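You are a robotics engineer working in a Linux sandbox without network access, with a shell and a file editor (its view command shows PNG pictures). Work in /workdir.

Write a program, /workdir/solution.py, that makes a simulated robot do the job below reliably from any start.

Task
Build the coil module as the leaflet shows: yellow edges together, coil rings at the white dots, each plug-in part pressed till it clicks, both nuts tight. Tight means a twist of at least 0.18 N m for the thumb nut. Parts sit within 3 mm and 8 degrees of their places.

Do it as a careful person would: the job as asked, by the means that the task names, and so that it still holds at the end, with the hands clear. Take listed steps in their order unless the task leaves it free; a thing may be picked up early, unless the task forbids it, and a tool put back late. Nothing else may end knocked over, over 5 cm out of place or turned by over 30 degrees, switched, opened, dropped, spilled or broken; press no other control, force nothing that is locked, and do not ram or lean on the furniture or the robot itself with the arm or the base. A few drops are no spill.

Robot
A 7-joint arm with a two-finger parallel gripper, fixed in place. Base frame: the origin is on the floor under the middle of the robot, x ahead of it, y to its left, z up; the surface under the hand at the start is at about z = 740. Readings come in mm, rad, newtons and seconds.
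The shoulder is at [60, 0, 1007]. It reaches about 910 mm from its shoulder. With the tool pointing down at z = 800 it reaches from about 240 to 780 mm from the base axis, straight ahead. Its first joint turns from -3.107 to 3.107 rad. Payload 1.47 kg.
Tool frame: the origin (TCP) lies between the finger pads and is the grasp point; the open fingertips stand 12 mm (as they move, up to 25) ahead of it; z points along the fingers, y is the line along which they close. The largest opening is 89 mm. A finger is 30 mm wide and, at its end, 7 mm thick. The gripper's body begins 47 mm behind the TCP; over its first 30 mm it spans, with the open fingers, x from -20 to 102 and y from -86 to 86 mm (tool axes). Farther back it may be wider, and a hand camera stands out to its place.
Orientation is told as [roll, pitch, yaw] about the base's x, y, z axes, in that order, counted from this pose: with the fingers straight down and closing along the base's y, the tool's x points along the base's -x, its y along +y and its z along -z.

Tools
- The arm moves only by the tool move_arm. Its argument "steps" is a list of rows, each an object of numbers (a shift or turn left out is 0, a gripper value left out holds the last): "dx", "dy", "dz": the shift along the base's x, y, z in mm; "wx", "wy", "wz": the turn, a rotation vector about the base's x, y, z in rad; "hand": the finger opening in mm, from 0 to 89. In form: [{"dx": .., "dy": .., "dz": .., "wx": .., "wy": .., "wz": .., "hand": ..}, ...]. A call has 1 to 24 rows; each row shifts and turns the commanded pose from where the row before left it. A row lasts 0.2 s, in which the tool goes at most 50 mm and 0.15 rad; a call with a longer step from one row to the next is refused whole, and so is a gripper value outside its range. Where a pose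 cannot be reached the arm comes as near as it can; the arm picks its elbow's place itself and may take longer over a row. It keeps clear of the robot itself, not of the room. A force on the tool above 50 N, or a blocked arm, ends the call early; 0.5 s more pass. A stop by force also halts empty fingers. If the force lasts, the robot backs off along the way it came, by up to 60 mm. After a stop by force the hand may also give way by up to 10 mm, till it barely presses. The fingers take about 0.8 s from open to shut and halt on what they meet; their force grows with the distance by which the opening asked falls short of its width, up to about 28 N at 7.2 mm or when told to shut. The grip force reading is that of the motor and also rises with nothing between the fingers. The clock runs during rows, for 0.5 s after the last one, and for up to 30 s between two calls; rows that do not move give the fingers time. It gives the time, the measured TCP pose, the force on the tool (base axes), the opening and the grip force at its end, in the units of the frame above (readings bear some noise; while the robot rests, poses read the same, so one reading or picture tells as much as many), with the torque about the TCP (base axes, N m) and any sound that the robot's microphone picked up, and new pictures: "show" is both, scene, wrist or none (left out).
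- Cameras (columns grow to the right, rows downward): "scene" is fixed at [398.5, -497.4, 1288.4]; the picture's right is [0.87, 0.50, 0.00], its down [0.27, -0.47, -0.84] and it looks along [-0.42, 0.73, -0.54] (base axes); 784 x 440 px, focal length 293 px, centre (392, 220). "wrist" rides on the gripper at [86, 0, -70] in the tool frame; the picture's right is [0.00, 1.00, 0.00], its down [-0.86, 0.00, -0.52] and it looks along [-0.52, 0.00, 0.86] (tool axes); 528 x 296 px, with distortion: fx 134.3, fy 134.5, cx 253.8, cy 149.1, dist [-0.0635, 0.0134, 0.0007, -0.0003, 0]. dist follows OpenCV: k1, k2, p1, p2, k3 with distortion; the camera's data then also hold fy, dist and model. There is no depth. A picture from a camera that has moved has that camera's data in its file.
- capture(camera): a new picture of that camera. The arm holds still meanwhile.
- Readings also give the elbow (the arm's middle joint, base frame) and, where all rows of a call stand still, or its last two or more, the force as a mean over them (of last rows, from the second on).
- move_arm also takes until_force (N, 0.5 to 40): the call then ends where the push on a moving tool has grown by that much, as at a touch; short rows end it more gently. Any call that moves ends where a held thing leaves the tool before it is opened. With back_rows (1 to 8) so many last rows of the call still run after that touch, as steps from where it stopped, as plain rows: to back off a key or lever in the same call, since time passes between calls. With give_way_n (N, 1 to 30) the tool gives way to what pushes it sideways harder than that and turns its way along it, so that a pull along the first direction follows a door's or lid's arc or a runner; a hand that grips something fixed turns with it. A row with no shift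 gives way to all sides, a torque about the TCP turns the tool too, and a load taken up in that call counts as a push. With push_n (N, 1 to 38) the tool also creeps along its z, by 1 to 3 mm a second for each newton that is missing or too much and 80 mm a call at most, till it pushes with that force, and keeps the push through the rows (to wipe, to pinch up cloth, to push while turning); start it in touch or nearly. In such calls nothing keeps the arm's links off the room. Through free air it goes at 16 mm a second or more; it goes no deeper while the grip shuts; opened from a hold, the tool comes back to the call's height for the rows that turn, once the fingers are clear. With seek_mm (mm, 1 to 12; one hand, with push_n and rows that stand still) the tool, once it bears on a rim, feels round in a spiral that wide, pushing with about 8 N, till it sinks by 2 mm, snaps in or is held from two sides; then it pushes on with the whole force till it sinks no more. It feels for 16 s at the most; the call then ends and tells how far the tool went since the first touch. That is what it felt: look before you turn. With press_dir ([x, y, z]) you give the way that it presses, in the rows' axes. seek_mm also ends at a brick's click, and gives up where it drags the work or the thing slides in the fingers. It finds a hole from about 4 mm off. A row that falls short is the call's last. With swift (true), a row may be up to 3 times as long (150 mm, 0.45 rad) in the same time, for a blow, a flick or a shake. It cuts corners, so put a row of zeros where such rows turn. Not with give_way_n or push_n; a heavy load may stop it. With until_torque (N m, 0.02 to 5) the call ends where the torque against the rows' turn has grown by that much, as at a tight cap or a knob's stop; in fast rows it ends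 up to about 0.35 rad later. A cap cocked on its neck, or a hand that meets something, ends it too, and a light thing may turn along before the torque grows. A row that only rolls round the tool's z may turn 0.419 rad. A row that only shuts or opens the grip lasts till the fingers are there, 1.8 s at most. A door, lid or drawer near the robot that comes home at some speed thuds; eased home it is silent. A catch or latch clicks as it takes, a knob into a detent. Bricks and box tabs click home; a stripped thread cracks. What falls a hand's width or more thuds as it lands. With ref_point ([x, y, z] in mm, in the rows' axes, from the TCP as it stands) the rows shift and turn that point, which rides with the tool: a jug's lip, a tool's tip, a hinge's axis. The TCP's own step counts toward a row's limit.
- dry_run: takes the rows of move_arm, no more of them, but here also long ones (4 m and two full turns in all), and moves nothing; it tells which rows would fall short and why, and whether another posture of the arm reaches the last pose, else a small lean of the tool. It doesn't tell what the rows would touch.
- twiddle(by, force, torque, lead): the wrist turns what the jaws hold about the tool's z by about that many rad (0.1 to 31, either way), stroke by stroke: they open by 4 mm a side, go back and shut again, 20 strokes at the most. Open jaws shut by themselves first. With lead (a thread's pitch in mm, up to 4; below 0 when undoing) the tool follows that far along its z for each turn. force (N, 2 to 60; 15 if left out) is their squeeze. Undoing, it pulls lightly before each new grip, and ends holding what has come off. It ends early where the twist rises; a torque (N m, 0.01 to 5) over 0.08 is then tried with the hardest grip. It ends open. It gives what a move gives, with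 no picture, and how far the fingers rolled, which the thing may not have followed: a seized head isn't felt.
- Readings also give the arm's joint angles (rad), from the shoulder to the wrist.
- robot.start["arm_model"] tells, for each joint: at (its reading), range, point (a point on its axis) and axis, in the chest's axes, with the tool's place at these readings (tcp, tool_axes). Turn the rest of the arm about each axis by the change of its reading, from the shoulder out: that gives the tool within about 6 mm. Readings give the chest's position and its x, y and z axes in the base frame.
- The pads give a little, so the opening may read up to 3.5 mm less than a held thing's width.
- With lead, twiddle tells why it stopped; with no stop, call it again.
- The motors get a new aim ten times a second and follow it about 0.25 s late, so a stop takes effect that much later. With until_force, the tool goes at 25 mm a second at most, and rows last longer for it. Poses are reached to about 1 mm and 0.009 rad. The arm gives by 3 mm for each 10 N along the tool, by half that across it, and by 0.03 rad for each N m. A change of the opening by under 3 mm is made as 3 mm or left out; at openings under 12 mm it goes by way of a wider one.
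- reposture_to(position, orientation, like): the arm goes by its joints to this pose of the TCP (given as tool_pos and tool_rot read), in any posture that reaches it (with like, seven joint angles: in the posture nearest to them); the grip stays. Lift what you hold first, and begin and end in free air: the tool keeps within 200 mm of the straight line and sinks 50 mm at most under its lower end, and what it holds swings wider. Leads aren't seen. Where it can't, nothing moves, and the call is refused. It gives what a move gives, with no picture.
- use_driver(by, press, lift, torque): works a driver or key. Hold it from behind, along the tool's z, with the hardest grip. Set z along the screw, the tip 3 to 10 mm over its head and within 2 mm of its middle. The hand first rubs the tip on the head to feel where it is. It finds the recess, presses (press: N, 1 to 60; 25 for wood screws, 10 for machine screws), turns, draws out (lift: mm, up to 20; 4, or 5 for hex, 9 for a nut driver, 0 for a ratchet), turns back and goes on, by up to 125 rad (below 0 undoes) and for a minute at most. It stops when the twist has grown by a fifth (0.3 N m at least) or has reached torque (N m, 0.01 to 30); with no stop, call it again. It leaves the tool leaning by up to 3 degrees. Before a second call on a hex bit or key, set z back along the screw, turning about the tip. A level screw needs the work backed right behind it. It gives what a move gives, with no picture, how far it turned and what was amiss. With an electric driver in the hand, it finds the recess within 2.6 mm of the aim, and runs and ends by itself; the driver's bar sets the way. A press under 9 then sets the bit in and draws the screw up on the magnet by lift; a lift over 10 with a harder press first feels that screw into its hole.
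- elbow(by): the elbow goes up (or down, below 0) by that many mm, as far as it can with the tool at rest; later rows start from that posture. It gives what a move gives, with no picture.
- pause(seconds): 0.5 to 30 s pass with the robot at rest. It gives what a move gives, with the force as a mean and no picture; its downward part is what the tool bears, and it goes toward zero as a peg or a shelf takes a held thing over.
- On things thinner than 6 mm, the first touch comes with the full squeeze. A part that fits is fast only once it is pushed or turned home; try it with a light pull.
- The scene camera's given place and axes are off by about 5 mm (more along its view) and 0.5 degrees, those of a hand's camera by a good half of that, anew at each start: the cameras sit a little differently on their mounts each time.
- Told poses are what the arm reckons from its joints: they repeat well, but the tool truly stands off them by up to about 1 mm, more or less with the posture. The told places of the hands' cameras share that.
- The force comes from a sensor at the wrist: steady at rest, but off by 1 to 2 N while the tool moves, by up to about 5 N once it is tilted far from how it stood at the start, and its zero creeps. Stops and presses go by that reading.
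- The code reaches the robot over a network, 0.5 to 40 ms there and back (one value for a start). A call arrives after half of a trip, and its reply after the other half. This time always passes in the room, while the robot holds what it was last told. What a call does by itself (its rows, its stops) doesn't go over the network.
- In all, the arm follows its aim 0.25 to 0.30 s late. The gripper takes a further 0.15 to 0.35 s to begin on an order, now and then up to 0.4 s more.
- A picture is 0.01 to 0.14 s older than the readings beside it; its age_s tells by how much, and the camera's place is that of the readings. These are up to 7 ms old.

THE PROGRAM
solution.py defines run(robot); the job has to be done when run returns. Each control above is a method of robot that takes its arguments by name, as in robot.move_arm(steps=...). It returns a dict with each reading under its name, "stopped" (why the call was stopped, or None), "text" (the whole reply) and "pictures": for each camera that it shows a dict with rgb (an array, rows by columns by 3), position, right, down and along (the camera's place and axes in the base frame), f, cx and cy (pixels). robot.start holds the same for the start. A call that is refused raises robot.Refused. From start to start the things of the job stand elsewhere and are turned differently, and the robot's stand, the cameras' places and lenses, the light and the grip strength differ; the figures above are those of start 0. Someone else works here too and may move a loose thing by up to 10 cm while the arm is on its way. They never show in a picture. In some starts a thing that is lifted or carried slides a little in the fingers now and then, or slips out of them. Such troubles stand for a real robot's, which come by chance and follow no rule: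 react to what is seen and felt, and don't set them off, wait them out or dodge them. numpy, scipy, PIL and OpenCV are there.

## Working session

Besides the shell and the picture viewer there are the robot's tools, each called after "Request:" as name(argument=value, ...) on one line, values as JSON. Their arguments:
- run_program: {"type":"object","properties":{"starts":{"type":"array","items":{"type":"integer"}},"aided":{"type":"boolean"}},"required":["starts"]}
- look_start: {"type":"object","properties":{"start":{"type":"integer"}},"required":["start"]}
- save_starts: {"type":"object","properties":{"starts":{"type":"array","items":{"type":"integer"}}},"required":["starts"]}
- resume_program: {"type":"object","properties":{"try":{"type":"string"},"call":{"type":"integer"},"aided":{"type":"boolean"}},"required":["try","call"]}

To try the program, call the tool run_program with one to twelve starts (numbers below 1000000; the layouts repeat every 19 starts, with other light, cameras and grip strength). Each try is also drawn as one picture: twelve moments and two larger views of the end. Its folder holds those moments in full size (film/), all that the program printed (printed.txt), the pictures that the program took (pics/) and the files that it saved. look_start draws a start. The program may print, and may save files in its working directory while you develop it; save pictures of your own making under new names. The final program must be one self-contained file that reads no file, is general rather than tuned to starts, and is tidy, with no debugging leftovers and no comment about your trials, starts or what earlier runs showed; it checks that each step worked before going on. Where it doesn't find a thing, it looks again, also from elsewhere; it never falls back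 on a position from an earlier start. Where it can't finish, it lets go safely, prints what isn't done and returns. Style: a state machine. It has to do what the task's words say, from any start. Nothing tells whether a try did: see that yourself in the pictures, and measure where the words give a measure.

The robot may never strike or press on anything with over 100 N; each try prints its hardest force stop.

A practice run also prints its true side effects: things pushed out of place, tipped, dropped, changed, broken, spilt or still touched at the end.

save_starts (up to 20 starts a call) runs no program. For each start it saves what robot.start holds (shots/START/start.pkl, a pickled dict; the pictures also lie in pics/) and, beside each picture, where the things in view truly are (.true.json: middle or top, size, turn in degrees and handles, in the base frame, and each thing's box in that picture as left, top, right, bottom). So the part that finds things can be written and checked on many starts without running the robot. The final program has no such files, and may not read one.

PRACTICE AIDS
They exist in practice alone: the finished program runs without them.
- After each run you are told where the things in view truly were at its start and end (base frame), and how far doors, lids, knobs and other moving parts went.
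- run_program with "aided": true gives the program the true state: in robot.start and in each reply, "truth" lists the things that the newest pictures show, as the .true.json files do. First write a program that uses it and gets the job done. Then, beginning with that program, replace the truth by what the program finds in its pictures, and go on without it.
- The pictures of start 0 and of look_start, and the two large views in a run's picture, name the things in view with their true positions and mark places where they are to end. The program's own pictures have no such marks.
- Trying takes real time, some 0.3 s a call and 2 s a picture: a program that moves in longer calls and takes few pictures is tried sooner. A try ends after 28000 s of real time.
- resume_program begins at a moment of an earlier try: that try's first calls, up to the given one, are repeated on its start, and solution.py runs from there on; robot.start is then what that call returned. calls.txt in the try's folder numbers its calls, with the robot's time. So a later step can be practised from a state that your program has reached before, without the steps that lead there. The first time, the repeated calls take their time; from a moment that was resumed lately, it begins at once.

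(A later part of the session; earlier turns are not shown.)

```bash
cd /workdir && ls -la . src dev runs && wc -l src/*.py && cat src/a_geometry.py src/b_kinematics.py
```

```text
.:
total 124
drwxr-xr-x 10 agent agent  4096 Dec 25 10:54 .
drwxr-xr-x 22 root  root   4096 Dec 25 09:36 ..
drwxr-xr-x  2 agent agent  4096 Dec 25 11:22 dev
-rw-r--r--  1 agent agent   776 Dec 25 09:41 mont.py
drwxr-xr-x  3 agent agent  4096 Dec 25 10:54 old
drwxr-xr-x  2 agent agent  4096 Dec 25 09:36 pics
drwxr-xr-x 38 agent agent  4096 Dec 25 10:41 runs
drwxr-xr-x 21 agent agent  4096 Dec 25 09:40 shots
-rw-r--r--  1 agent agent 78230 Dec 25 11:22 solution.py
drwxr-xr-x  2 agent agent  4096 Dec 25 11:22 src
drwxr-xr-x  3 agent agent  4096 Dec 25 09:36 start0
drwxr-xr-x  2 agent agent  4096 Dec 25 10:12 v

dev:
total 252584
drwxr-xr-x  2 agent agent      4096 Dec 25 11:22 .
drwxr-xr-x 10 agent agent      4096 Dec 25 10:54 ..
-rw-r--r--  1 agent agent       733 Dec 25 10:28 back.py
-rw-r--r--  1 agent agent    123392 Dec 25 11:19 bare0.pkl
-rw-r--r--  1 agent agent    123392 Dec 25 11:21 bare11.pkl
-rw-r--r--  1 agent agent    123392 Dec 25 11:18 bare12.pkl
-rw-r--r--  1 agent agent    123392 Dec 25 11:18 bare16.pkl
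-rw-r--r--  1 agent agent    123392 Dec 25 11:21 bare2.pkl
-rw-r--r--  1 agent agent    123392 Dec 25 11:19 bare7.pkl
-rw-r--r--  1 agent agent      3173 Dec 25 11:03 base.py
-rw-r--r--  1 agent agent       156 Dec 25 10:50 benches.py
-rw-r--r--  1 agent agent 257634023 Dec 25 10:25 big.pkl
-rw-r--r--  1 agent agent       288 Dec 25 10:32 build.py
-rw-r--r--  1 agent agent      2863 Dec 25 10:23 bundle.py
-rw-r--r--  1 agent agent      1506 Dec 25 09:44 cam.py
-rw-r--r--  1 agent agent      1887 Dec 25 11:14 d1.py
-rw-r--r--  1 agent agent       916 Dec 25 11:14 dims.py
-rw-r--r--  1 agent agent       828 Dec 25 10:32 exp1.py
-rw-r--r--  1 agent agent      1661 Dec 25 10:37 exp2.py
-rw-r--r--  1 agent agent      1424 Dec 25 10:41 exp3.py
-rw-r--r--  1 agent agent       796 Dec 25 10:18 exp_orbit.py
-rw-r--r--  1 agent agent      4201 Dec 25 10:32 exparm.py
-rw-r--r--  1 agent agent      5362 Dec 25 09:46 explib.py
-rw-r--r--  1 agent agent       987 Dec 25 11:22 fake.py
-rw-r--r--  1 agent agent      2902 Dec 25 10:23 fit_big.py
-rw-r--r--  1 agent agent      2656 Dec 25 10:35 fit_ch.py
-rw-r--r--  1 agent agent      4078 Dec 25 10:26 fit_rest.py
-rw-r--r--  1 agent agent      2057 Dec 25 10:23 fit_small.py
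-rw-r--r--  1 agent agent       182 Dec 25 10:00 logs.py
-rw-r--r--  1 agent agent      2182 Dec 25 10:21 mosaic.py
-rw-r--r--  1 agent agent       278 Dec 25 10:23 mount11.pkl
-rw-r--r--  1 agent agent       278 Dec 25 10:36 mount11b.pkl
-rw-r--r--  1 agent agent       689 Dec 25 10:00 record.py
-rw-r--r--  1 agent agent      1421 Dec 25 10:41 st11.py
-rw-r--r--  1 agent agent      5325 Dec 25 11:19 stock0.pkl
-rw-r--r--  1 agent agent      5325 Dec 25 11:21 stock11.pkl
-rw-r--r--  1 agent agent      5325 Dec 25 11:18 stock12.pkl
-rw-r--r--  1 agent agent      5325 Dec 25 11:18 stock16.pkl
-rw-r--r--  1 agent agent      5325 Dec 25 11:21 stock2.pkl
-rw-r--r--  1 agent agent      5325 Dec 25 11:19 stock7.pkl
-rw-r--r--  1 agent agent      3973 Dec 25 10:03 survey1.py
-rw-r--r--  1 agent agent       337 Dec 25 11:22 survey2.py
-rw-r--r--  1 agent agent       481 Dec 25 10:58 t_bench.py
-rw-r--r--  1 agent agent       596 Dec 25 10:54 t_paint.py
-rw-r--r--  1 agent agent      1219 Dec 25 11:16 t_plan.py
-rw-r--r--  1 agent agent       976 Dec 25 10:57 t_plates.py
-rw-r--r--  1 agent agent       657 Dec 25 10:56 t_rest.py
-rw-r--r--  1 agent agent      2224 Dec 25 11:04 t_stock.py
-rw-r--r--  1 agent agent     43350 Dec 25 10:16 truth.json

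runs:
total 152
drwxr-xr-x 38 agent agent 4096 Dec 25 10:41 .
drwxr-xr-x 10 agent agent 4096 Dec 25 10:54 ..
drwxr-xr-x  3 agent agent 4096 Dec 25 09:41 002_start1
drwxr-xr-x  4 agent agent 4096 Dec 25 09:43 003_start0
drwxr-xr-x  4 agent agent 4096 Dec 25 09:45 004_start0
drwxr-xr-x  4 agent agent 4096 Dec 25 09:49 005_start0
drwxr-xr-x  4 agent agent 4096 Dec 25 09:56 006_start0
drwxr-xr-x  4 agent agent 4096 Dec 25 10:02 007_start0
drwxr-xr-x  4 agent agent 4096 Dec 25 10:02 007_start1
drwxr-xr-x  4 agent agent 4096 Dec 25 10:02 007_start2
drwxr-xr-x  4 agent agent 4096 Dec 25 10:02 007_start3
drwxr-xr-x  4 agent agent 4096 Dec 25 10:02 007_start4
drwxr-xr-x  4 agent agent 4096 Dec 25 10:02 007_start5
drwxr-xr-x  4 agent agent 4096 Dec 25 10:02 007_start6
drwxr-xr-x  4 agent agent 4096 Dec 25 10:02 007_start7
drwxr-xr-x  4 agent agent 4096 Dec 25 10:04 008_start7
drwxr-xr-x  4 agent agent 4096 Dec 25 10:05 009_start0
drwxr-xr-x  4 agent agent 4096 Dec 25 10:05 009_start1
drwxr-xr-x  4 agent agent 4096 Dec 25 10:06 009_start2
drwxr-xr-x  4 agent agent 4096 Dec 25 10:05 009_start3
drwxr-xr-x  4 agent agent 4096 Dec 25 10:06 009_start4
drwxr-xr-x  4 agent agent 4096 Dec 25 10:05 009_start5
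drwxr-xr-x  4 agent agent 4096 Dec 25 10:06 009_start6
drwxr-xr-x  4 agent agent 4096 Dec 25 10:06 009_start8
drwxr-xr-x  4 agent agent 4096 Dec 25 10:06 009_start9
drwxr-xr-x  4 agent agent 4096 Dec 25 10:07 010_start10
drwxr-xr-x  4 agent agent 4096 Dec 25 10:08 010_start11
drwxr-xr-x  4 agent agent 4096 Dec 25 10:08 010_start12
drwxr-xr-x  4 agent agent 4096 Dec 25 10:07 010_start13
drwxr-xr-x  4 agent agent 4096 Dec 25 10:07 010_start14
drwxr-xr-x  4 agent agent 4096 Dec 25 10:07 010_start15
drwxr-xr-x  4 agent agent 4096 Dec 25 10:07 010_start16
drwxr-xr-x  4 agent agent 4096 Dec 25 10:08 010_start17
drwxr-xr-x  4 agent agent 4096 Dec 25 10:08 010_start18
drwxr-xr-x  4 agent agent 4096 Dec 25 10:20 011_start11
drwxr-xr-x  4 agent agent 4096 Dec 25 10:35 012_start11
drwxr-xr-x  4 agent agent 4096 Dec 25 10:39 013_start11
drwxr-xr-x  4 agent agent 4096 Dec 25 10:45 014_start11

src:
total 104
drwxr-xr-x  2 agent agent  4096 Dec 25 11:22 .
drwxr-xr-x 10 agent agent  4096 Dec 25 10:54 ..
-rw-r--r--  1 agent agent  2859 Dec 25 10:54 a_geometry.py
-rw-r--r--  1 agent agent  4507 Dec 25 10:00 b_kinematics.py
-rw-r--r--  1 agent agent  7214 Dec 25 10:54 c_shapes.py
-rw-r--r--  1 agent agent  9112 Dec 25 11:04 d_view.py
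-rw-r--r--  1 agent agent  2323 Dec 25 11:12 e_hand.py
-rw-r--r--  1 agent agent  5591 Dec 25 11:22 f_models.py
-rw-r--r--  1 agent agent 10641 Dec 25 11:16 g_search.py
-rw-r--r--  1 agent agent  2896 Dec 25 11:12 h_relief.py
-rw-r--r--  1 agent agent  7077 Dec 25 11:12 i_arm.py
-rw-r--r--  1 agent agent  9459 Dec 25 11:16 j_grasps.py
-rw-r--r--  1 agent agent 11808 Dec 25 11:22 k_world.py
-rw-r--r--  1 agent agent  3693 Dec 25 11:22 l_job.py
  115 src/a_geometry.py
   86 src/b_kinematics.py
  127 src/c_shapes.py
  164 src/d_view.py
   48 src/e_hand.py
  111 src/f_models.py
  190 src/g_search.py
   55 src/h_relief.py
  138 src/i_arm.py
  174 src/j_grasps.py
  213 src/k_world.py
   82 src/l_job.py
 1503 total
import functools
import itertools
import math

import cv2
import numpy as np
from scipy import ndimage
from scipy.spatial import ConvexHull
from scipy.spatial.transform import Rotation

TABLE_Z = 740.0
X, Y, Z = np.eye(3)


class Trouble(Exception):
    """A step did not work out; the state machine looks again and retries."""


# ---------------------------------------------------------------- poses (4 x 4, mm)

def unit(v):
    v = np.asarray(v, float)
    return v / (np.linalg.norm(v, axis=-1, keepdims=True) + 1e-12)


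def wrap(angle):
    return (angle + math.pi) % (2 * math.pi) - math.pi


def turn(vector):
    """Rotation matrix of a rotation vector."""
    return cv2.Rodrigues(np.array(vector, float))[0]


def rotvec(matrix):
    return Rotation.from_matrix(matrix[:3, :3]).as_rotvec()


def pose(position=(0, 0, 0), rotation=None):
    result = np.eye(4)
    result[:3, 3] = position
    if rotation is not None:
        result[:3, :3] = rotation
    return result


def flat_pose(x, y, z, yaw=0.0):
    return pose((x, y, z), turn(Z * yaw))


def poses(positions, rotations):
    """A stack of frames."""
    result = np.tile(np.eye(4), (len(positions), 1, 1))
    result[:, :3, 3], result[:, :3, :3] = positions, rotations
    return result


def turns(vectors):
    """A stack of rotation matrices."""
    return Rotation.from_rotvec(vectors).as_matrix()


def lattice(*axes):
    """All combinations of the axes' values, one in each row."""
    return np.stack(np.meshgrid(*axes, indexing="ij"), -1).reshape(-1, len(axes))


def ramp(value, low, high):
    """0 at low, 1 at high."""
    return np.clip((value - low) / (high - low), 0, 1)


def inverse(frame):
    return pose(-frame[:3, :3].T @ frame[:3, 3], frame[:3, :3].T)


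def apply(frame, points):
    return np.asarray(points, float) @ frame[:3, :3].T + frame[:3, 3]


def shifted(frame, offset):
    result = frame.copy()
    result[:3, 3] += offset
    return result


def nudged(frame, step):
    """The frame shifted by step[:3] and turned by step[3:] about its origin (outer axes)."""
    return pose(frame[:3, 3] + step[:3], turn(step[3:]) @ frame[:3, :3])


def difference(goal, frame):
    """The step with which nudged() takes frame to goal."""
    return np.r_[goal[:3, 3] - frame[:3, 3], rotvec(goal[:3, :3] @ frame[:3, :3].T)]


def gap_between(first, second):
    """Distance and angle between two frames."""
    step = difference(first, second)
    return np.linalg.norm(step[:3]), np.linalg.norm(step[3:])


def heading(vector):
    return math.atan2(vector[1], vector[0])


def direction(angle):
    return np.array([math.cos(angle), math.sin(angle), 0.0])


def hand_down(camera_side, lean=0.0):
    """Tool axes with the fingers down; a positive lean raises the camera's side."""
    return turn(Z * camera_side) @ turn(-Y * lean) @ np.diag([1.0, -1.0, -1.0])


# ---------------------------------------------------------------- the arm's kinematics

class Kinematics:
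    """Forward kinematics, and the inverse for postures with the elbow straight up."""

    AXES = (Z, Y, Z, Y, Z, Y, Z)

    def __init__(self, start):
        model = start["arm_model"]
        self.limits = np.array(model["range"])
        chest = np.array(start["chest position"])
        frame, points = np.eye(4), []
        for point, axis, reading in zip(model["point"], model["axis"], model["at"]):
            point = chest + point
            points.append(apply(frame, point))
            back = turn(-unit(axis) * reading)
            frame = frame @ pose(point - back @ point, back)
        self.shoulder = points[1]
        self.upper = points[3] - points[1]
        self.fore = points[5] - points[3]
        self.hand = apply(frame, chest + model["tcp"]) - points[5]
        self.tool_axes = np.round(frame[:3, :3] @ np.array(model["tool_axes"]).T)

    def links(self, joints):
        """Frames of the upper arm, forearm, wrist and tool."""
        frame, result = pose(self.shoulder), []
        offsets = {3: self.upper, 4: self.fore, 6: self.hand}
        for index, (axis, angle) in enumerate(zip(self.AXES, joints)):
            if index in offsets:
                result.append(frame)
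                frame = frame @ pose(offsets[index])
            frame = frame @ pose(rotation=turn(axis * angle))
        return result + [frame @ pose(rotation=self.tool_axes)]

    def forward(self, joints):
        return self.links(joints)[-1]

    def _for_last_joint(self, tool, last):
        axes = tool[:3, :3] @ self.tool_axes.T
        cos, sin = np.cos(last)[:, None], np.sin(last)[:, None]
        wrist_x = cos * axes[:, 0] - sin * axes[:, 1]
        wrist_y = sin * axes[:, 0] + cos * axes[:, 1]
        wrist = tool[:3, 3] - self.hand[0] * wrist_x - self.hand[2] * axes[:, 2] - self.shoulder
        upper, fore = np.linalg.norm(self.upper), np.linalg.norm(self.fore)
        span = np.linalg.norm(wrist, axis=1)
        bend = np.arccos(np.clip((span ** 2 - upper ** 2 - fore ** 2) / (2 * upper * fore), -1, 1))
        slope = np.arctan2(np.hypot(wrist[:, 0], wrist[:, 1]), wrist[:, 2])
        slope -= np.arctan2(fore * np.sin(bend), upper + fore * np.cos(bend))
        first = np.arctan2(wrist[:, 1], wrist[:, 0])
        second = slope - math.atan2(self.upper[0], self.upper[2])
        pitch = slope + bend - math.atan2(self.fore[0], self.fore[2])
        fore_z = np.c_[np.cos(first) * np.sin(pitch), np.sin(first) * np.sin(pitch), np.cos(pitch)]
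        fore_y = np.c_[-np.sin(first), np.cos(first), 0 * first]
        fore_x = np.c_[np.cos(first) * np.cos(pitch), np.sin(first) * np.cos(pitch), -np.sin(pitch)]
        fifth = np.arctan2(-(fore_x * wrist_y).sum(1), (fore_y * wrist_y).sum(1))
        sixth = np.arctan2(-(fore_z * wrist_x).sum(1), fore_z @ axes[:, 2])
        joints = np.c_[first, second, 0 * first, pitch - second, fifth, sixth, last]
        return joints, (fore_z * wrist_y).sum(1), upper + fore - span

    def postures(self, tool, spare=4.0):
        """All joint sets that reach the tool pose with `spare` mm of stretch left."""
        last = np.linspace(-2.85, 2.85, 96)
        misfit = self._for_last_joint(tool, last)[1]
        index = np.nonzero(misfit[:-1] * misfit[1:] <= 0)[0]
        share = misfit[index] / (misfit[index] - misfit[index + 1] + 1e-12)
        joints, _, slack = self._for_last_joint(tool, last[index] + share * (last[1] - last[0]))
        inside = (joints > self.limits[:, 0] + 0.15) & (joints < self.limits[:, 1] - 0.15)
        return joints[inside.all(1) & (slack > spare) & (np.abs(joints[:, 4]) < 2.0)]

    @staticmethod
    def awkwardness(joints):
        """0 for an easy posture; grows near a straight wrist, a stretched arm or a joint's end."""
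        return (4.0 * max(0.0, 0.5 - abs(joints[5])) + 0.5 * (joints[5] < 0)
                + 3.0 * max(0.0, 0.85 - joints[3]) + 3.0 * max(0.0, joints[3] - 2.6)
                + 1.5 * max(0.0, abs(joints[6]) - 2.3) + 1.0 * max(0.0, abs(joints[4]) - 1.2))

    def solve(self, tool, near=None, spare=4.0):
        """The easiest posture for a tool pose (or the one nearest to `near`), or None."""
        options = self.postures(tool, spare)
        if not len(options):
            return None
        if near is None:
            return min(options, key=self.awkwardness)
        return min(options, key=lambda joints: np.abs(joints - near).max())
```

```bash
cd /workdir && cat src/c_shapes.py src/d_view.py src/e_hand.py
```

```text
# ---------------------------------------------------------------- shapes made of convex pieces

PAINTS = ("table", "grey", "dark", "black", "white", "blue", "green", "yellow", "orange", "red")


def box(size, bottom=0.0, at=(0, 0)):
    corners = np.array(list(itertools.product((-0.5, 0.5), (-0.5, 0.5), (0, 1))))
    return corners * size + (at[0], at[1], bottom)


def drum(diameter, height, bottom=0.0, at=(0, 0), sides=16, top=None):
    angles = np.arange(sides) * 2 * math.pi / sides
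    rim = np.c_[np.cos(angles), np.sin(angles), 0 * angles] * 0.5 / math.cos(math.pi / sides / 1.7)
    return np.r_[rim * diameter, rim * (top or diameter) + Z * height] + (at[0], at[1], bottom)


def oval_ring(thickness, width, height, bottom, x):
    """Hull of an oval wire ring that stands in the y-z plane."""
    points = []
    for swell in np.radians([-90, -55, -20, 20, 55, 90]):
        radius = (width - thickness + thickness * math.cos(swell)) / 2
        for angle in np.radians(np.arange(0, 181, 30)):
            reach = (height - width) / 2 + radius * math.sin(angle)
            points += [(x + thickness / 2 * math.sin(swell), radius * math.cos(angle),
                        bottom + height / 2 + side * reach) for side in (-1, 1)]
    return np.array(points)


def spread_picks(weights, count):
    """Indices of `count` items, evenly spread and as frequent as their weights."""
    total = np.cumsum(weights)
    return np.searchsorted(total, (np.arange(count) + 0.5) / count * total[-1])


class Shape:
    """Convex pieces, each a set of corners with the name of its paint."""

    def __init__(self, *pieces):
        self.pieces = [corners for corners, _ in pieces]
        self.paints = np.array([PAINTS.index(paint) if paint else -1 for _, paint in pieces])
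        self.corners = np.concatenate(self.pieces)
        planes, edges, sides, owners, first = [], [], [], [], 0
        self.hulls = [ConvexHull(corners) for corners in self.pieces]
        for index, hull in enumerate(self.hulls):
            planes.append(np.unique(hull.equations.round(5), axis=0))
            for face, triangle in enumerate(hull.simplices):
                for opposite, other in enumerate(hull.neighbors[face]):
                    normals = hull.equations[[face, other], :3]
                    if face < other and normals[0] @ normals[1] < 0.9995:
                        edges.append(np.delete(triangle, opposite) + first)
                        sides.append(normals)
                        owners.append(index)
            first += len(hull.points)
        self.edges, self.sides, self.owners = np.array(edges), np.array(sides), np.array(owners)
        self.creased = (self.sides[:, 0] * self.sides[:, 1]).sum(1) < 0.5
        self.planes = np.concatenate(planes)
        self.first_planes = np.cumsum([0] + [len(group) for group in planes[:-1]])
        self.extremes = self.corners[ConvexHull(self.corners).vertices]
        self.middle = (self.corners.min(0) + self.corners.max(0)) / 2
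        self.radius = np.linalg.norm(self.corners - self.middle, axis=1).max()
        self.probe_count = 24 if self.radius < 60 else 60
        self._sketches = {}

    def distance(self, points):
        """About how far outside the shape the points lie; negative inside."""
        outside = points @ self.planes[:, :3].T + self.planes[:, 3]
        return np.maximum.reduceat(outside, self.first_planes, axis=1).min(1)

    def hides(self, points, eye, skin=0.12):
        """Which of the points some piece hides from the eye (all in the shape's frame)."""
        outside = points @ self.planes[:, :3].T + self.planes[:, 3] + skin
        rate = (eye - points) @ self.planes[:, :3].T
        crossing = -outside / np.where(np.abs(rate) < 1e-9, 1e-9, rate)
        enter = np.maximum.reduceat(np.where(rate <= -1e-9, crossing, 0.0), self.first_planes, axis=1)
        leave = np.minimum.reduceat(np.where(rate > -1e-9, crossing, 1.0), self.first_planes, axis=1)
        return (np.maximum(enter, 0.0) < np.minimum(leave, 1.0)).any(1)

    def outline(self, eye, spacing):
        """Evenly spread points on the edges that the eye sees, their directions and pieces."""
        start, end = self.corners[self.edges.T]
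        sight = unit(eye - start)
        facing = (self.sides * sight[:, None]).sum(2)
        drawn = (facing[:, 0] * facing[:, 1] < 0) | (self.creased & (facing.min(1) > 0.15))
        lengths = np.linalg.norm(np.cross(end - start, sight), axis=1) * drawn
        total = np.cumsum(lengths)
        stations = np.arange(spacing / 2, total[-1], spacing)
        edge = np.searchsorted(total, stations)
        points = end[edge] + (start - end)[edge] * ((total[edge] - stations) / lengths[edge])[:, None]
        seen = ~self.hides(points, eye)
        return points[seen], unit(end - start)[edge[seen]], self.owners[edge[seen]]

    def skin(self):
        """Points spread evenly over the pieces' faces, their normals and paints."""
        triangles = np.concatenate([hull.points[hull.simplices] for hull in self.hulls])
        normals = np.concatenate([hull.equations[:, :3] for hull in self.hulls])
        paints = np.repeat(self.paints, [len(hull.simplices) for hull in self.hulls])
        spans = triangles[:, 1:] - triangles[:, :1]
        face = spread_picks(np.linalg.norm(np.cross(spans[:, 0], spans[:, 1]), axis=1), 25 * self.probe_count)
        shares = np.random.default_rng(0).dirichlet(np.ones(3), len(face))
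        return np.einsum("ni,nij->nj", shares, triangles[face]), normals[face], paints[face]

    def _sketch(self, toward):
        """Probes on the paint, just beside the shape, on its edges and a step along those."""
        count, eye = self.probe_count, self.middle + toward * (160 + self.radius)
        points, normals, paints = self.skin
        facing = np.maximum((normals * unit(eye - points)).sum(1) - 0.2, 0)
        facing[facing > 0] *= ~self.hides(points[facing > 0], eye)
        shown = np.bincount(paints + 1, facing)[paints + 1]
        on = spread_picks(facing * (paints >= 0) / np.sqrt(shown + 1e-9), count)
        edge, along, owners = self.outline(eye, self.radius / 14)
        aside = unit(np.cross(along, eye - edge)) * (2 + self.radius / 50)
        beside, beside_paints = np.r_[edge + aside, edge - aside], np.tile(self.paints[owners], 2)
        empty = ~self.hides(2 * beside - eye, eye)
        off = spread_picks(empty * (beside_paints >= 0) + 1e-9, count)
        lined = spread_picks(np.ones(len(edge)), 2 * count)
        probes = np.r_[points[on], beside[off], edge[lined], edge[lined] + along[lined]]
        return probes.astype(np.float32), np.r_[paints[on], beside_paints[off]]

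    def sketches(self, towards):
        """The probes and their paints for each of many lines of sight."""
        cells = np.round(towards * 3).astype(int)
        _, first, back = np.unique(cells @ (1, 8, 64), return_index=True, return_inverse=True)
        cells = [tuple(cell) for cell in cells[first]]
        for cell in set(cells) - set(self._sketches):
            self._sketches[cell] = self._sketch(unit(cell))
        return [np.array(part)[back] for part in zip(*map(self._sketches.get, cells))]
# ---------------------------------------------------------------- pictures

TABLE_COLOUR = np.array([0.72, 1.0, 1.16], np.float32)
# hue, its tolerance (degrees) and the least saturation of each bright paint
HUES = {"blue": (200, 30, 0.14), "green": (105, 35, 0.05), "yellow": (30, 22, 0.08),
        "orange": (-9, 20, 0.14), "red": (-42, 22, 0.12)}


def sample(image, pixels, method=cv2.INTER_LINEAR):
    """The image's values at any array of pixel positions; zero outside."""
    flat = pixels.reshape(-1, 2).astype(np.float32)
    padded = np.zeros((len(flat) // 4096 + 1, 4096 if len(flat) >= 4096 else len(flat) + 1, 2), np.float32)
    padded.reshape(-1, 2)[:len(flat)] = flat
    values = cv2.remap(image, padded, None, method)
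    return values.reshape((-1,) + image.shape[2:])[:len(flat)].reshape(pixels.shape[:-1] + image.shape[2:])


class Camera:
    """What is learnt about a camera: how it truly sits on its mount, how it shows the table."""

    def __init__(self):
        self.mount = np.eye(4)
        self.table = TABLE_COLOUR * 130

    def meter(self, image):
        red, green, blue = np.moveaxis(image, 2, 0)
        table = (blue > 1.38 * red) & (blue < 2.0 * red) & (green > 1.2 * red) & (blue > 1.07 * green) & (green > 50)
        if table.sum() > 1500:
            self.table = np.median(image[table & (blue >= np.percentile(blue[table], 35))], 0)
        return self.table


class View:
    """A picture, freed of distortion, with its camera's pose."""

    def __init__(self, picture, camera):
        raw = np.asarray(picture["rgb"], np.float32)
        lens = np.array([[picture["f"], 0, picture["cx"]], [0, picture.get("fy", picture["f"]), picture["cy"]], Z])
        self.lens = lens + np.outer((20, 12, 0), Z)
        bend = np.array(picture.get("dist", np.zeros(5)), float)
        size = raw.shape[1] + 40, raw.shape[0] + 24
        self.source = cv2.initUndistortRectifyMap(lens, bend, None, self.lens, size, cv2.CV_32FC2)[0]
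        self.image = np.maximum(cv2.remap(raw, self.source, None, cv2.INTER_CUBIC), 0)
        self.clear = ((self.source > 1) & (self.source < np.array(raw.shape[1::-1]) - 2)).all(2).astype(np.float32)
        self.clear[[0, -1]] = self.clear[:, [0, -1]] = 0
        axes = np.array([picture["right"], picture["down"], picture["along"]]).T
        self.told = pose(picture["position"], Rotation.from_matrix(axes).as_matrix())
        self.camera, self.table = camera, camera.meter(raw)
        self._layers = {}

    @property
    def frame(self):
        return self.told @ self.camera.mount

    @property
    def eye(self):
        return self.frame[:3, 3]

    @property
    def matrix(self):
        return self.lens @ inverse(self.frame)[:3]

    def project(self, points):
        matrix = self.matrix.astype(points.dtype)
        scaled = points @ matrix[:, :3].T + matrix[:, 3]
        return np.clip(scaled[..., :2] / np.maximum(scaled[..., 2:], 1e-3), -3000, 3000)

    def cover(self, pieces):
        """Marks what convex pieces (base frame) hide as not to be used."""
        clear = self.clear.astype(np.uint8)
        for corners in pieces:
            hull = cv2.convexHull(np.round(self.project(corners)).astype(np.int32))
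            cv2.fillConvexPoly(clear, hull, 0)
            cv2.polylines(clear, [hull], True, 0, 2)
        self.clear = clear.astype(np.float32)

    def paints(self):
        """For each paint, how much each pixel looks like it."""
        colour = cv2.GaussianBlur(self.image, (0, 0), 0.5) * (TABLE_COLOUR / self.table) + 0.04
        red, green, blue = np.moveaxis(colour / colour.sum(2, keepdims=True), 2, 0)
        warm, leafy = red - blue + 0.03, 2 * green - red - blue - 0.03
        light, strength = np.log(colour.max(2)), np.hypot(warm, leafy)
        hue = np.degrees(np.arctan2(leafy, warm))
        dull = ramp(strength, 0.11, 0.06)
        paints = {name: ramp(np.abs((hue - middle + 180) % 360 - 180), width, width / 2)
                  * ramp(strength, least, least + 0.1) * ramp(light, -1.8, -1.2)
                  for name, (middle, width, least) in HUES.items()}
        paints["table"] = ramp(np.hypot(warm + 0.13, 1.4 * (leafy - 0.01)), 0.075, 0.04) * ramp(light, -0.9, -0.5)
        paints["grey"] = dull * ramp(light, -1.1, -0.6)
        paints["dark"] = ramp(strength, 0.2, 0.1) * ramp(light, -0.25, -0.7)
        paints["black"] = ramp(strength, 0.3, 0.15) * ramp(light, -0.8, -1.5)
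        paints["white"] = ramp(strength, 0.2, 0.12) * ramp(warm, -0.025, 0.015) * ramp(light, -0.7, -0.3)
        return np.array([paints[name] for name in PAINTS], np.float32)

    def grain(self):
        """The edges' strength times the cosine and sine of twice their direction."""
        across, down = (cv2.Scharr(self.image, -1, *order) / 16 for order in ((1, 0), (0, 1)))
        grain = np.array([(down ** 2 - across ** 2).sum(2), -2 * (across * down).sum(2)])
        power = (across ** 2 + down ** 2).sum(2)
        return grain / (0.6 * power + 0.8 * cv2.GaussianBlur(power, (0, 0), 1.3) + 20 ** 2)

    def layers(self, blur):
        """The paints and the grain, blurred, in one flat array."""
        if blur not in self._layers:
            layers = [cv2.GaussianBlur(layer, (0, 0), blur) for layer in (*self.paints, *self.grain)]
            self._layers[blur] = np.array(layers, np.float16).ravel()
        return self._layers[blur]

    def agreement(self, shape, frames, blur):
        """How well the shape at each frame explains the picture, and the share of it that is in view."""
        rotations, count = frames[:, :3, :3], shape.probe_count
        sight = unit(self.eye - rotations @ shape.middle - frames[:, :3, 3])
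        probes, paints = shape.sketches(np.einsum("nji,nj->ni", rotations, sight))
        matrices = (self.matrix @ frames).astype(np.float32)
        scaled = matrices[:, :, :3] @ probes.transpose(0, 2, 1) + matrices[:, :, 3:]
        column, row = (scaled[:, axis] / np.maximum(scaled[:, 2], 1) for axis in (0, 1))
        height, width = self.clear.shape
        index = (np.clip(row[:, :4 * count] + 0.5, 0, height - 1).astype(np.int32) * width
                 + np.clip(column[:, :4 * count] + 0.5, 0, width - 1).astype(np.int32))
        layers, clear = self.layers(blur), self.clear.ravel()[index]
        painted = layers[index[:, :2 * count] + paints * self.clear.size]
        across, down = (along[:, 4 * count:] - along[:, 2 * count:4 * count] for along in (column, row))
        cosine, sine = (layers[index[:, 2 * count:] + (len(PAINTS) + k) * self.clear.size] for k in (0, 1))
        lined = (cosine * (across ** 2 - down ** 2) + sine * 2 * across * down) / (across ** 2 + down ** 2 + 1e-6)
        values = (np.c_[painted, lined] * clear).reshape(len(frames), 4, count).sum(2)
        shares = values / (clear.reshape(len(frames), 4, count).sum(2) + 0.1 * count)
        return shares @ (0.5, -0.45, 0.3 + 0.15 * blur, 0.3 + 0.15 * blur), clear.mean(1)


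class Edges:
    """A thing's outline matched to the nearest edges of one picture."""

    def __init__(self, thing, view, reach, others=()):
        shape, eye = thing.shape, view.eye
        pixel_mm = np.linalg.norm(eye - thing.centre) / view.lens[0, 0]
        points, along, _ = shape.outline(apply(inverse(thing.frame), eye), pixel_mm * max(1.5, shape.radius / 40))
        points, along = apply(thing.frame, points), along @ thing.frame[:3, :3].T
        seen = sample(view.clear, view.project(points)) > 0.99
        for other in others:
            seen[seen] = ~other.hides(points[seen], eye)
        self.points = points[seen]
        pixels = view.project(self.points)
        slopes = np.stack([view.project(self.points + 0.1 * axis) - pixels for axis in (X, Y, Z)], -1) * 10
        tangents = unit(np.einsum("nij,nj->ni", slopes, along[seen]))
        normals = tangents[:, ::-1] * (1, -1)
        self.slopes = np.einsum("ni,nij->nj", normals, slopes)
        steps = np.arange(-math.ceil(2 * reach + 3), math.ceil(2 * reach + 3) + 1) / 2
        line = pixels[:, None] + steps[:, None] * normals[:, None]
        profile = sum(sample(view.image, line + side * tangents[:, None], cv2.INTER_CUBIC)
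                      for side in (-0.8, 0, 0.8)) / 3
        rise = np.linalg.norm(profile[:, 2:] - profile[:, :-2], axis=2)
        before, here, after = rise[:, :-2], rise[:, 1:-1], rise[:, 2:]
        merit = ((here >= before) & (here > after)) * here / (here + 25) * np.exp(-(steps[2:-2] / reach) ** 2)
        pick = np.arange(len(merit)), merit.argmax(1)
        curve = np.minimum(before[pick] - 2 * here[pick] + after[pick], -1e-6)
        self.misses = steps[2:-2][pick[1]] + np.clip(0.25 * (before[pick] - after[pick]) / curve, -0.5, 0.5)
        contrast = (merit[pick] > 0) * here[pick] ** 2 / (here[pick] ** 2 + 12 ** 2)
        self.weights = contrast / (1 + (self.misses / (0.3 * reach)) ** 2)

    def rows(self, origin):
        """How the misses shrink as the thing is nudged about the origin."""
        return np.c_[self.slopes, np.cross(self.points - origin, self.slopes)]
# ---------------------------------------------------------------- the hand's room

def fingertip(gap):
    """How far the fingertips stand ahead of the TCP."""
    return math.sqrt(55.0 ** 2 - (gap / 2 - 9) ** 2) - 29.5


def hand_boxes(gap, narrowest=None):
    """Lower and upper corners (tool frame) of boxes round the hand while it closes from `gap`."""
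    half, inner = gap / 2, (gap if narrowest is None else narrowest) / 2
    near, far = sorted((fingertip(gap), fingertip(2 * inner)))
    finger = [((-15, inner, near - 14), (15, half + 6.5, far)),
              ((-15, inner, near - 36), (15, half + 12.5, far - 14)),
              ((-16, inner, near - 47), (16, half + 19, far - 36)),
              ((-16, inner, near - 55), (16, half + 26, far - 47)),
              ((-17, inner, near - 62), (17, half + 33, far - 55)),
              ((-17, 0, -95), (17, 54.5 + 0.72 * half, far - 62))]
    finger += [((low[0], -high[1], low[2]), (high[0], -low[1], high[2])) for low, high in finger]
    body = [((-21, -48, -77), (27, 48, -47)), ((-38, -53, -150), (38, 53, -77)),
            ((70, -18, -108), (112, 18, -65)), ((30, -14, -150), (100, 14, -92))]
    return np.array(finger + body, float).transpose(1, 0, 2)


def box_corners(low, high):
    picks = np.array(list(itertools.product((0, 1), repeat=3)))
    return low[:, None] + picks * (high - low)[:, None]


def box_points(low, high, spacing):
    """Points all over the faces of boxes."""
    points = []
    for first, last in zip(low, high):
        grid = lattice(*[np.linspace(a, b, math.ceil((b - a) / spacing) + 1) for a, b in zip(first, last)])
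        points.append(grid[((grid == first) | (grid == last)).any(1)])
    return np.concatenate(points)


@functools.cache
def hand_points(gap, narrowest=None):
    """Points on the fingertips, on the fingers' upper parts and on the body."""
    low, high = hand_boxes(gap, narrowest)
    groups = ([0, 1, 6, 7], 3.0), ([2, 3, 4, 8, 9, 10], 6.0), ([5, 11, 12, 13, 14, 15], 14.0)
    return [box_points(low[group], high[group], spacing) for group, spacing in groups]


def hand_margins(gap, narrowest, margin):
    """The hand's points in groups, each with the room it needs beside it and under it."""
    return zip(hand_points(gap, narrowest), (margin, margin + 1.5, 10), (1.0 + margin / 4, 3.0, 8.0))
```

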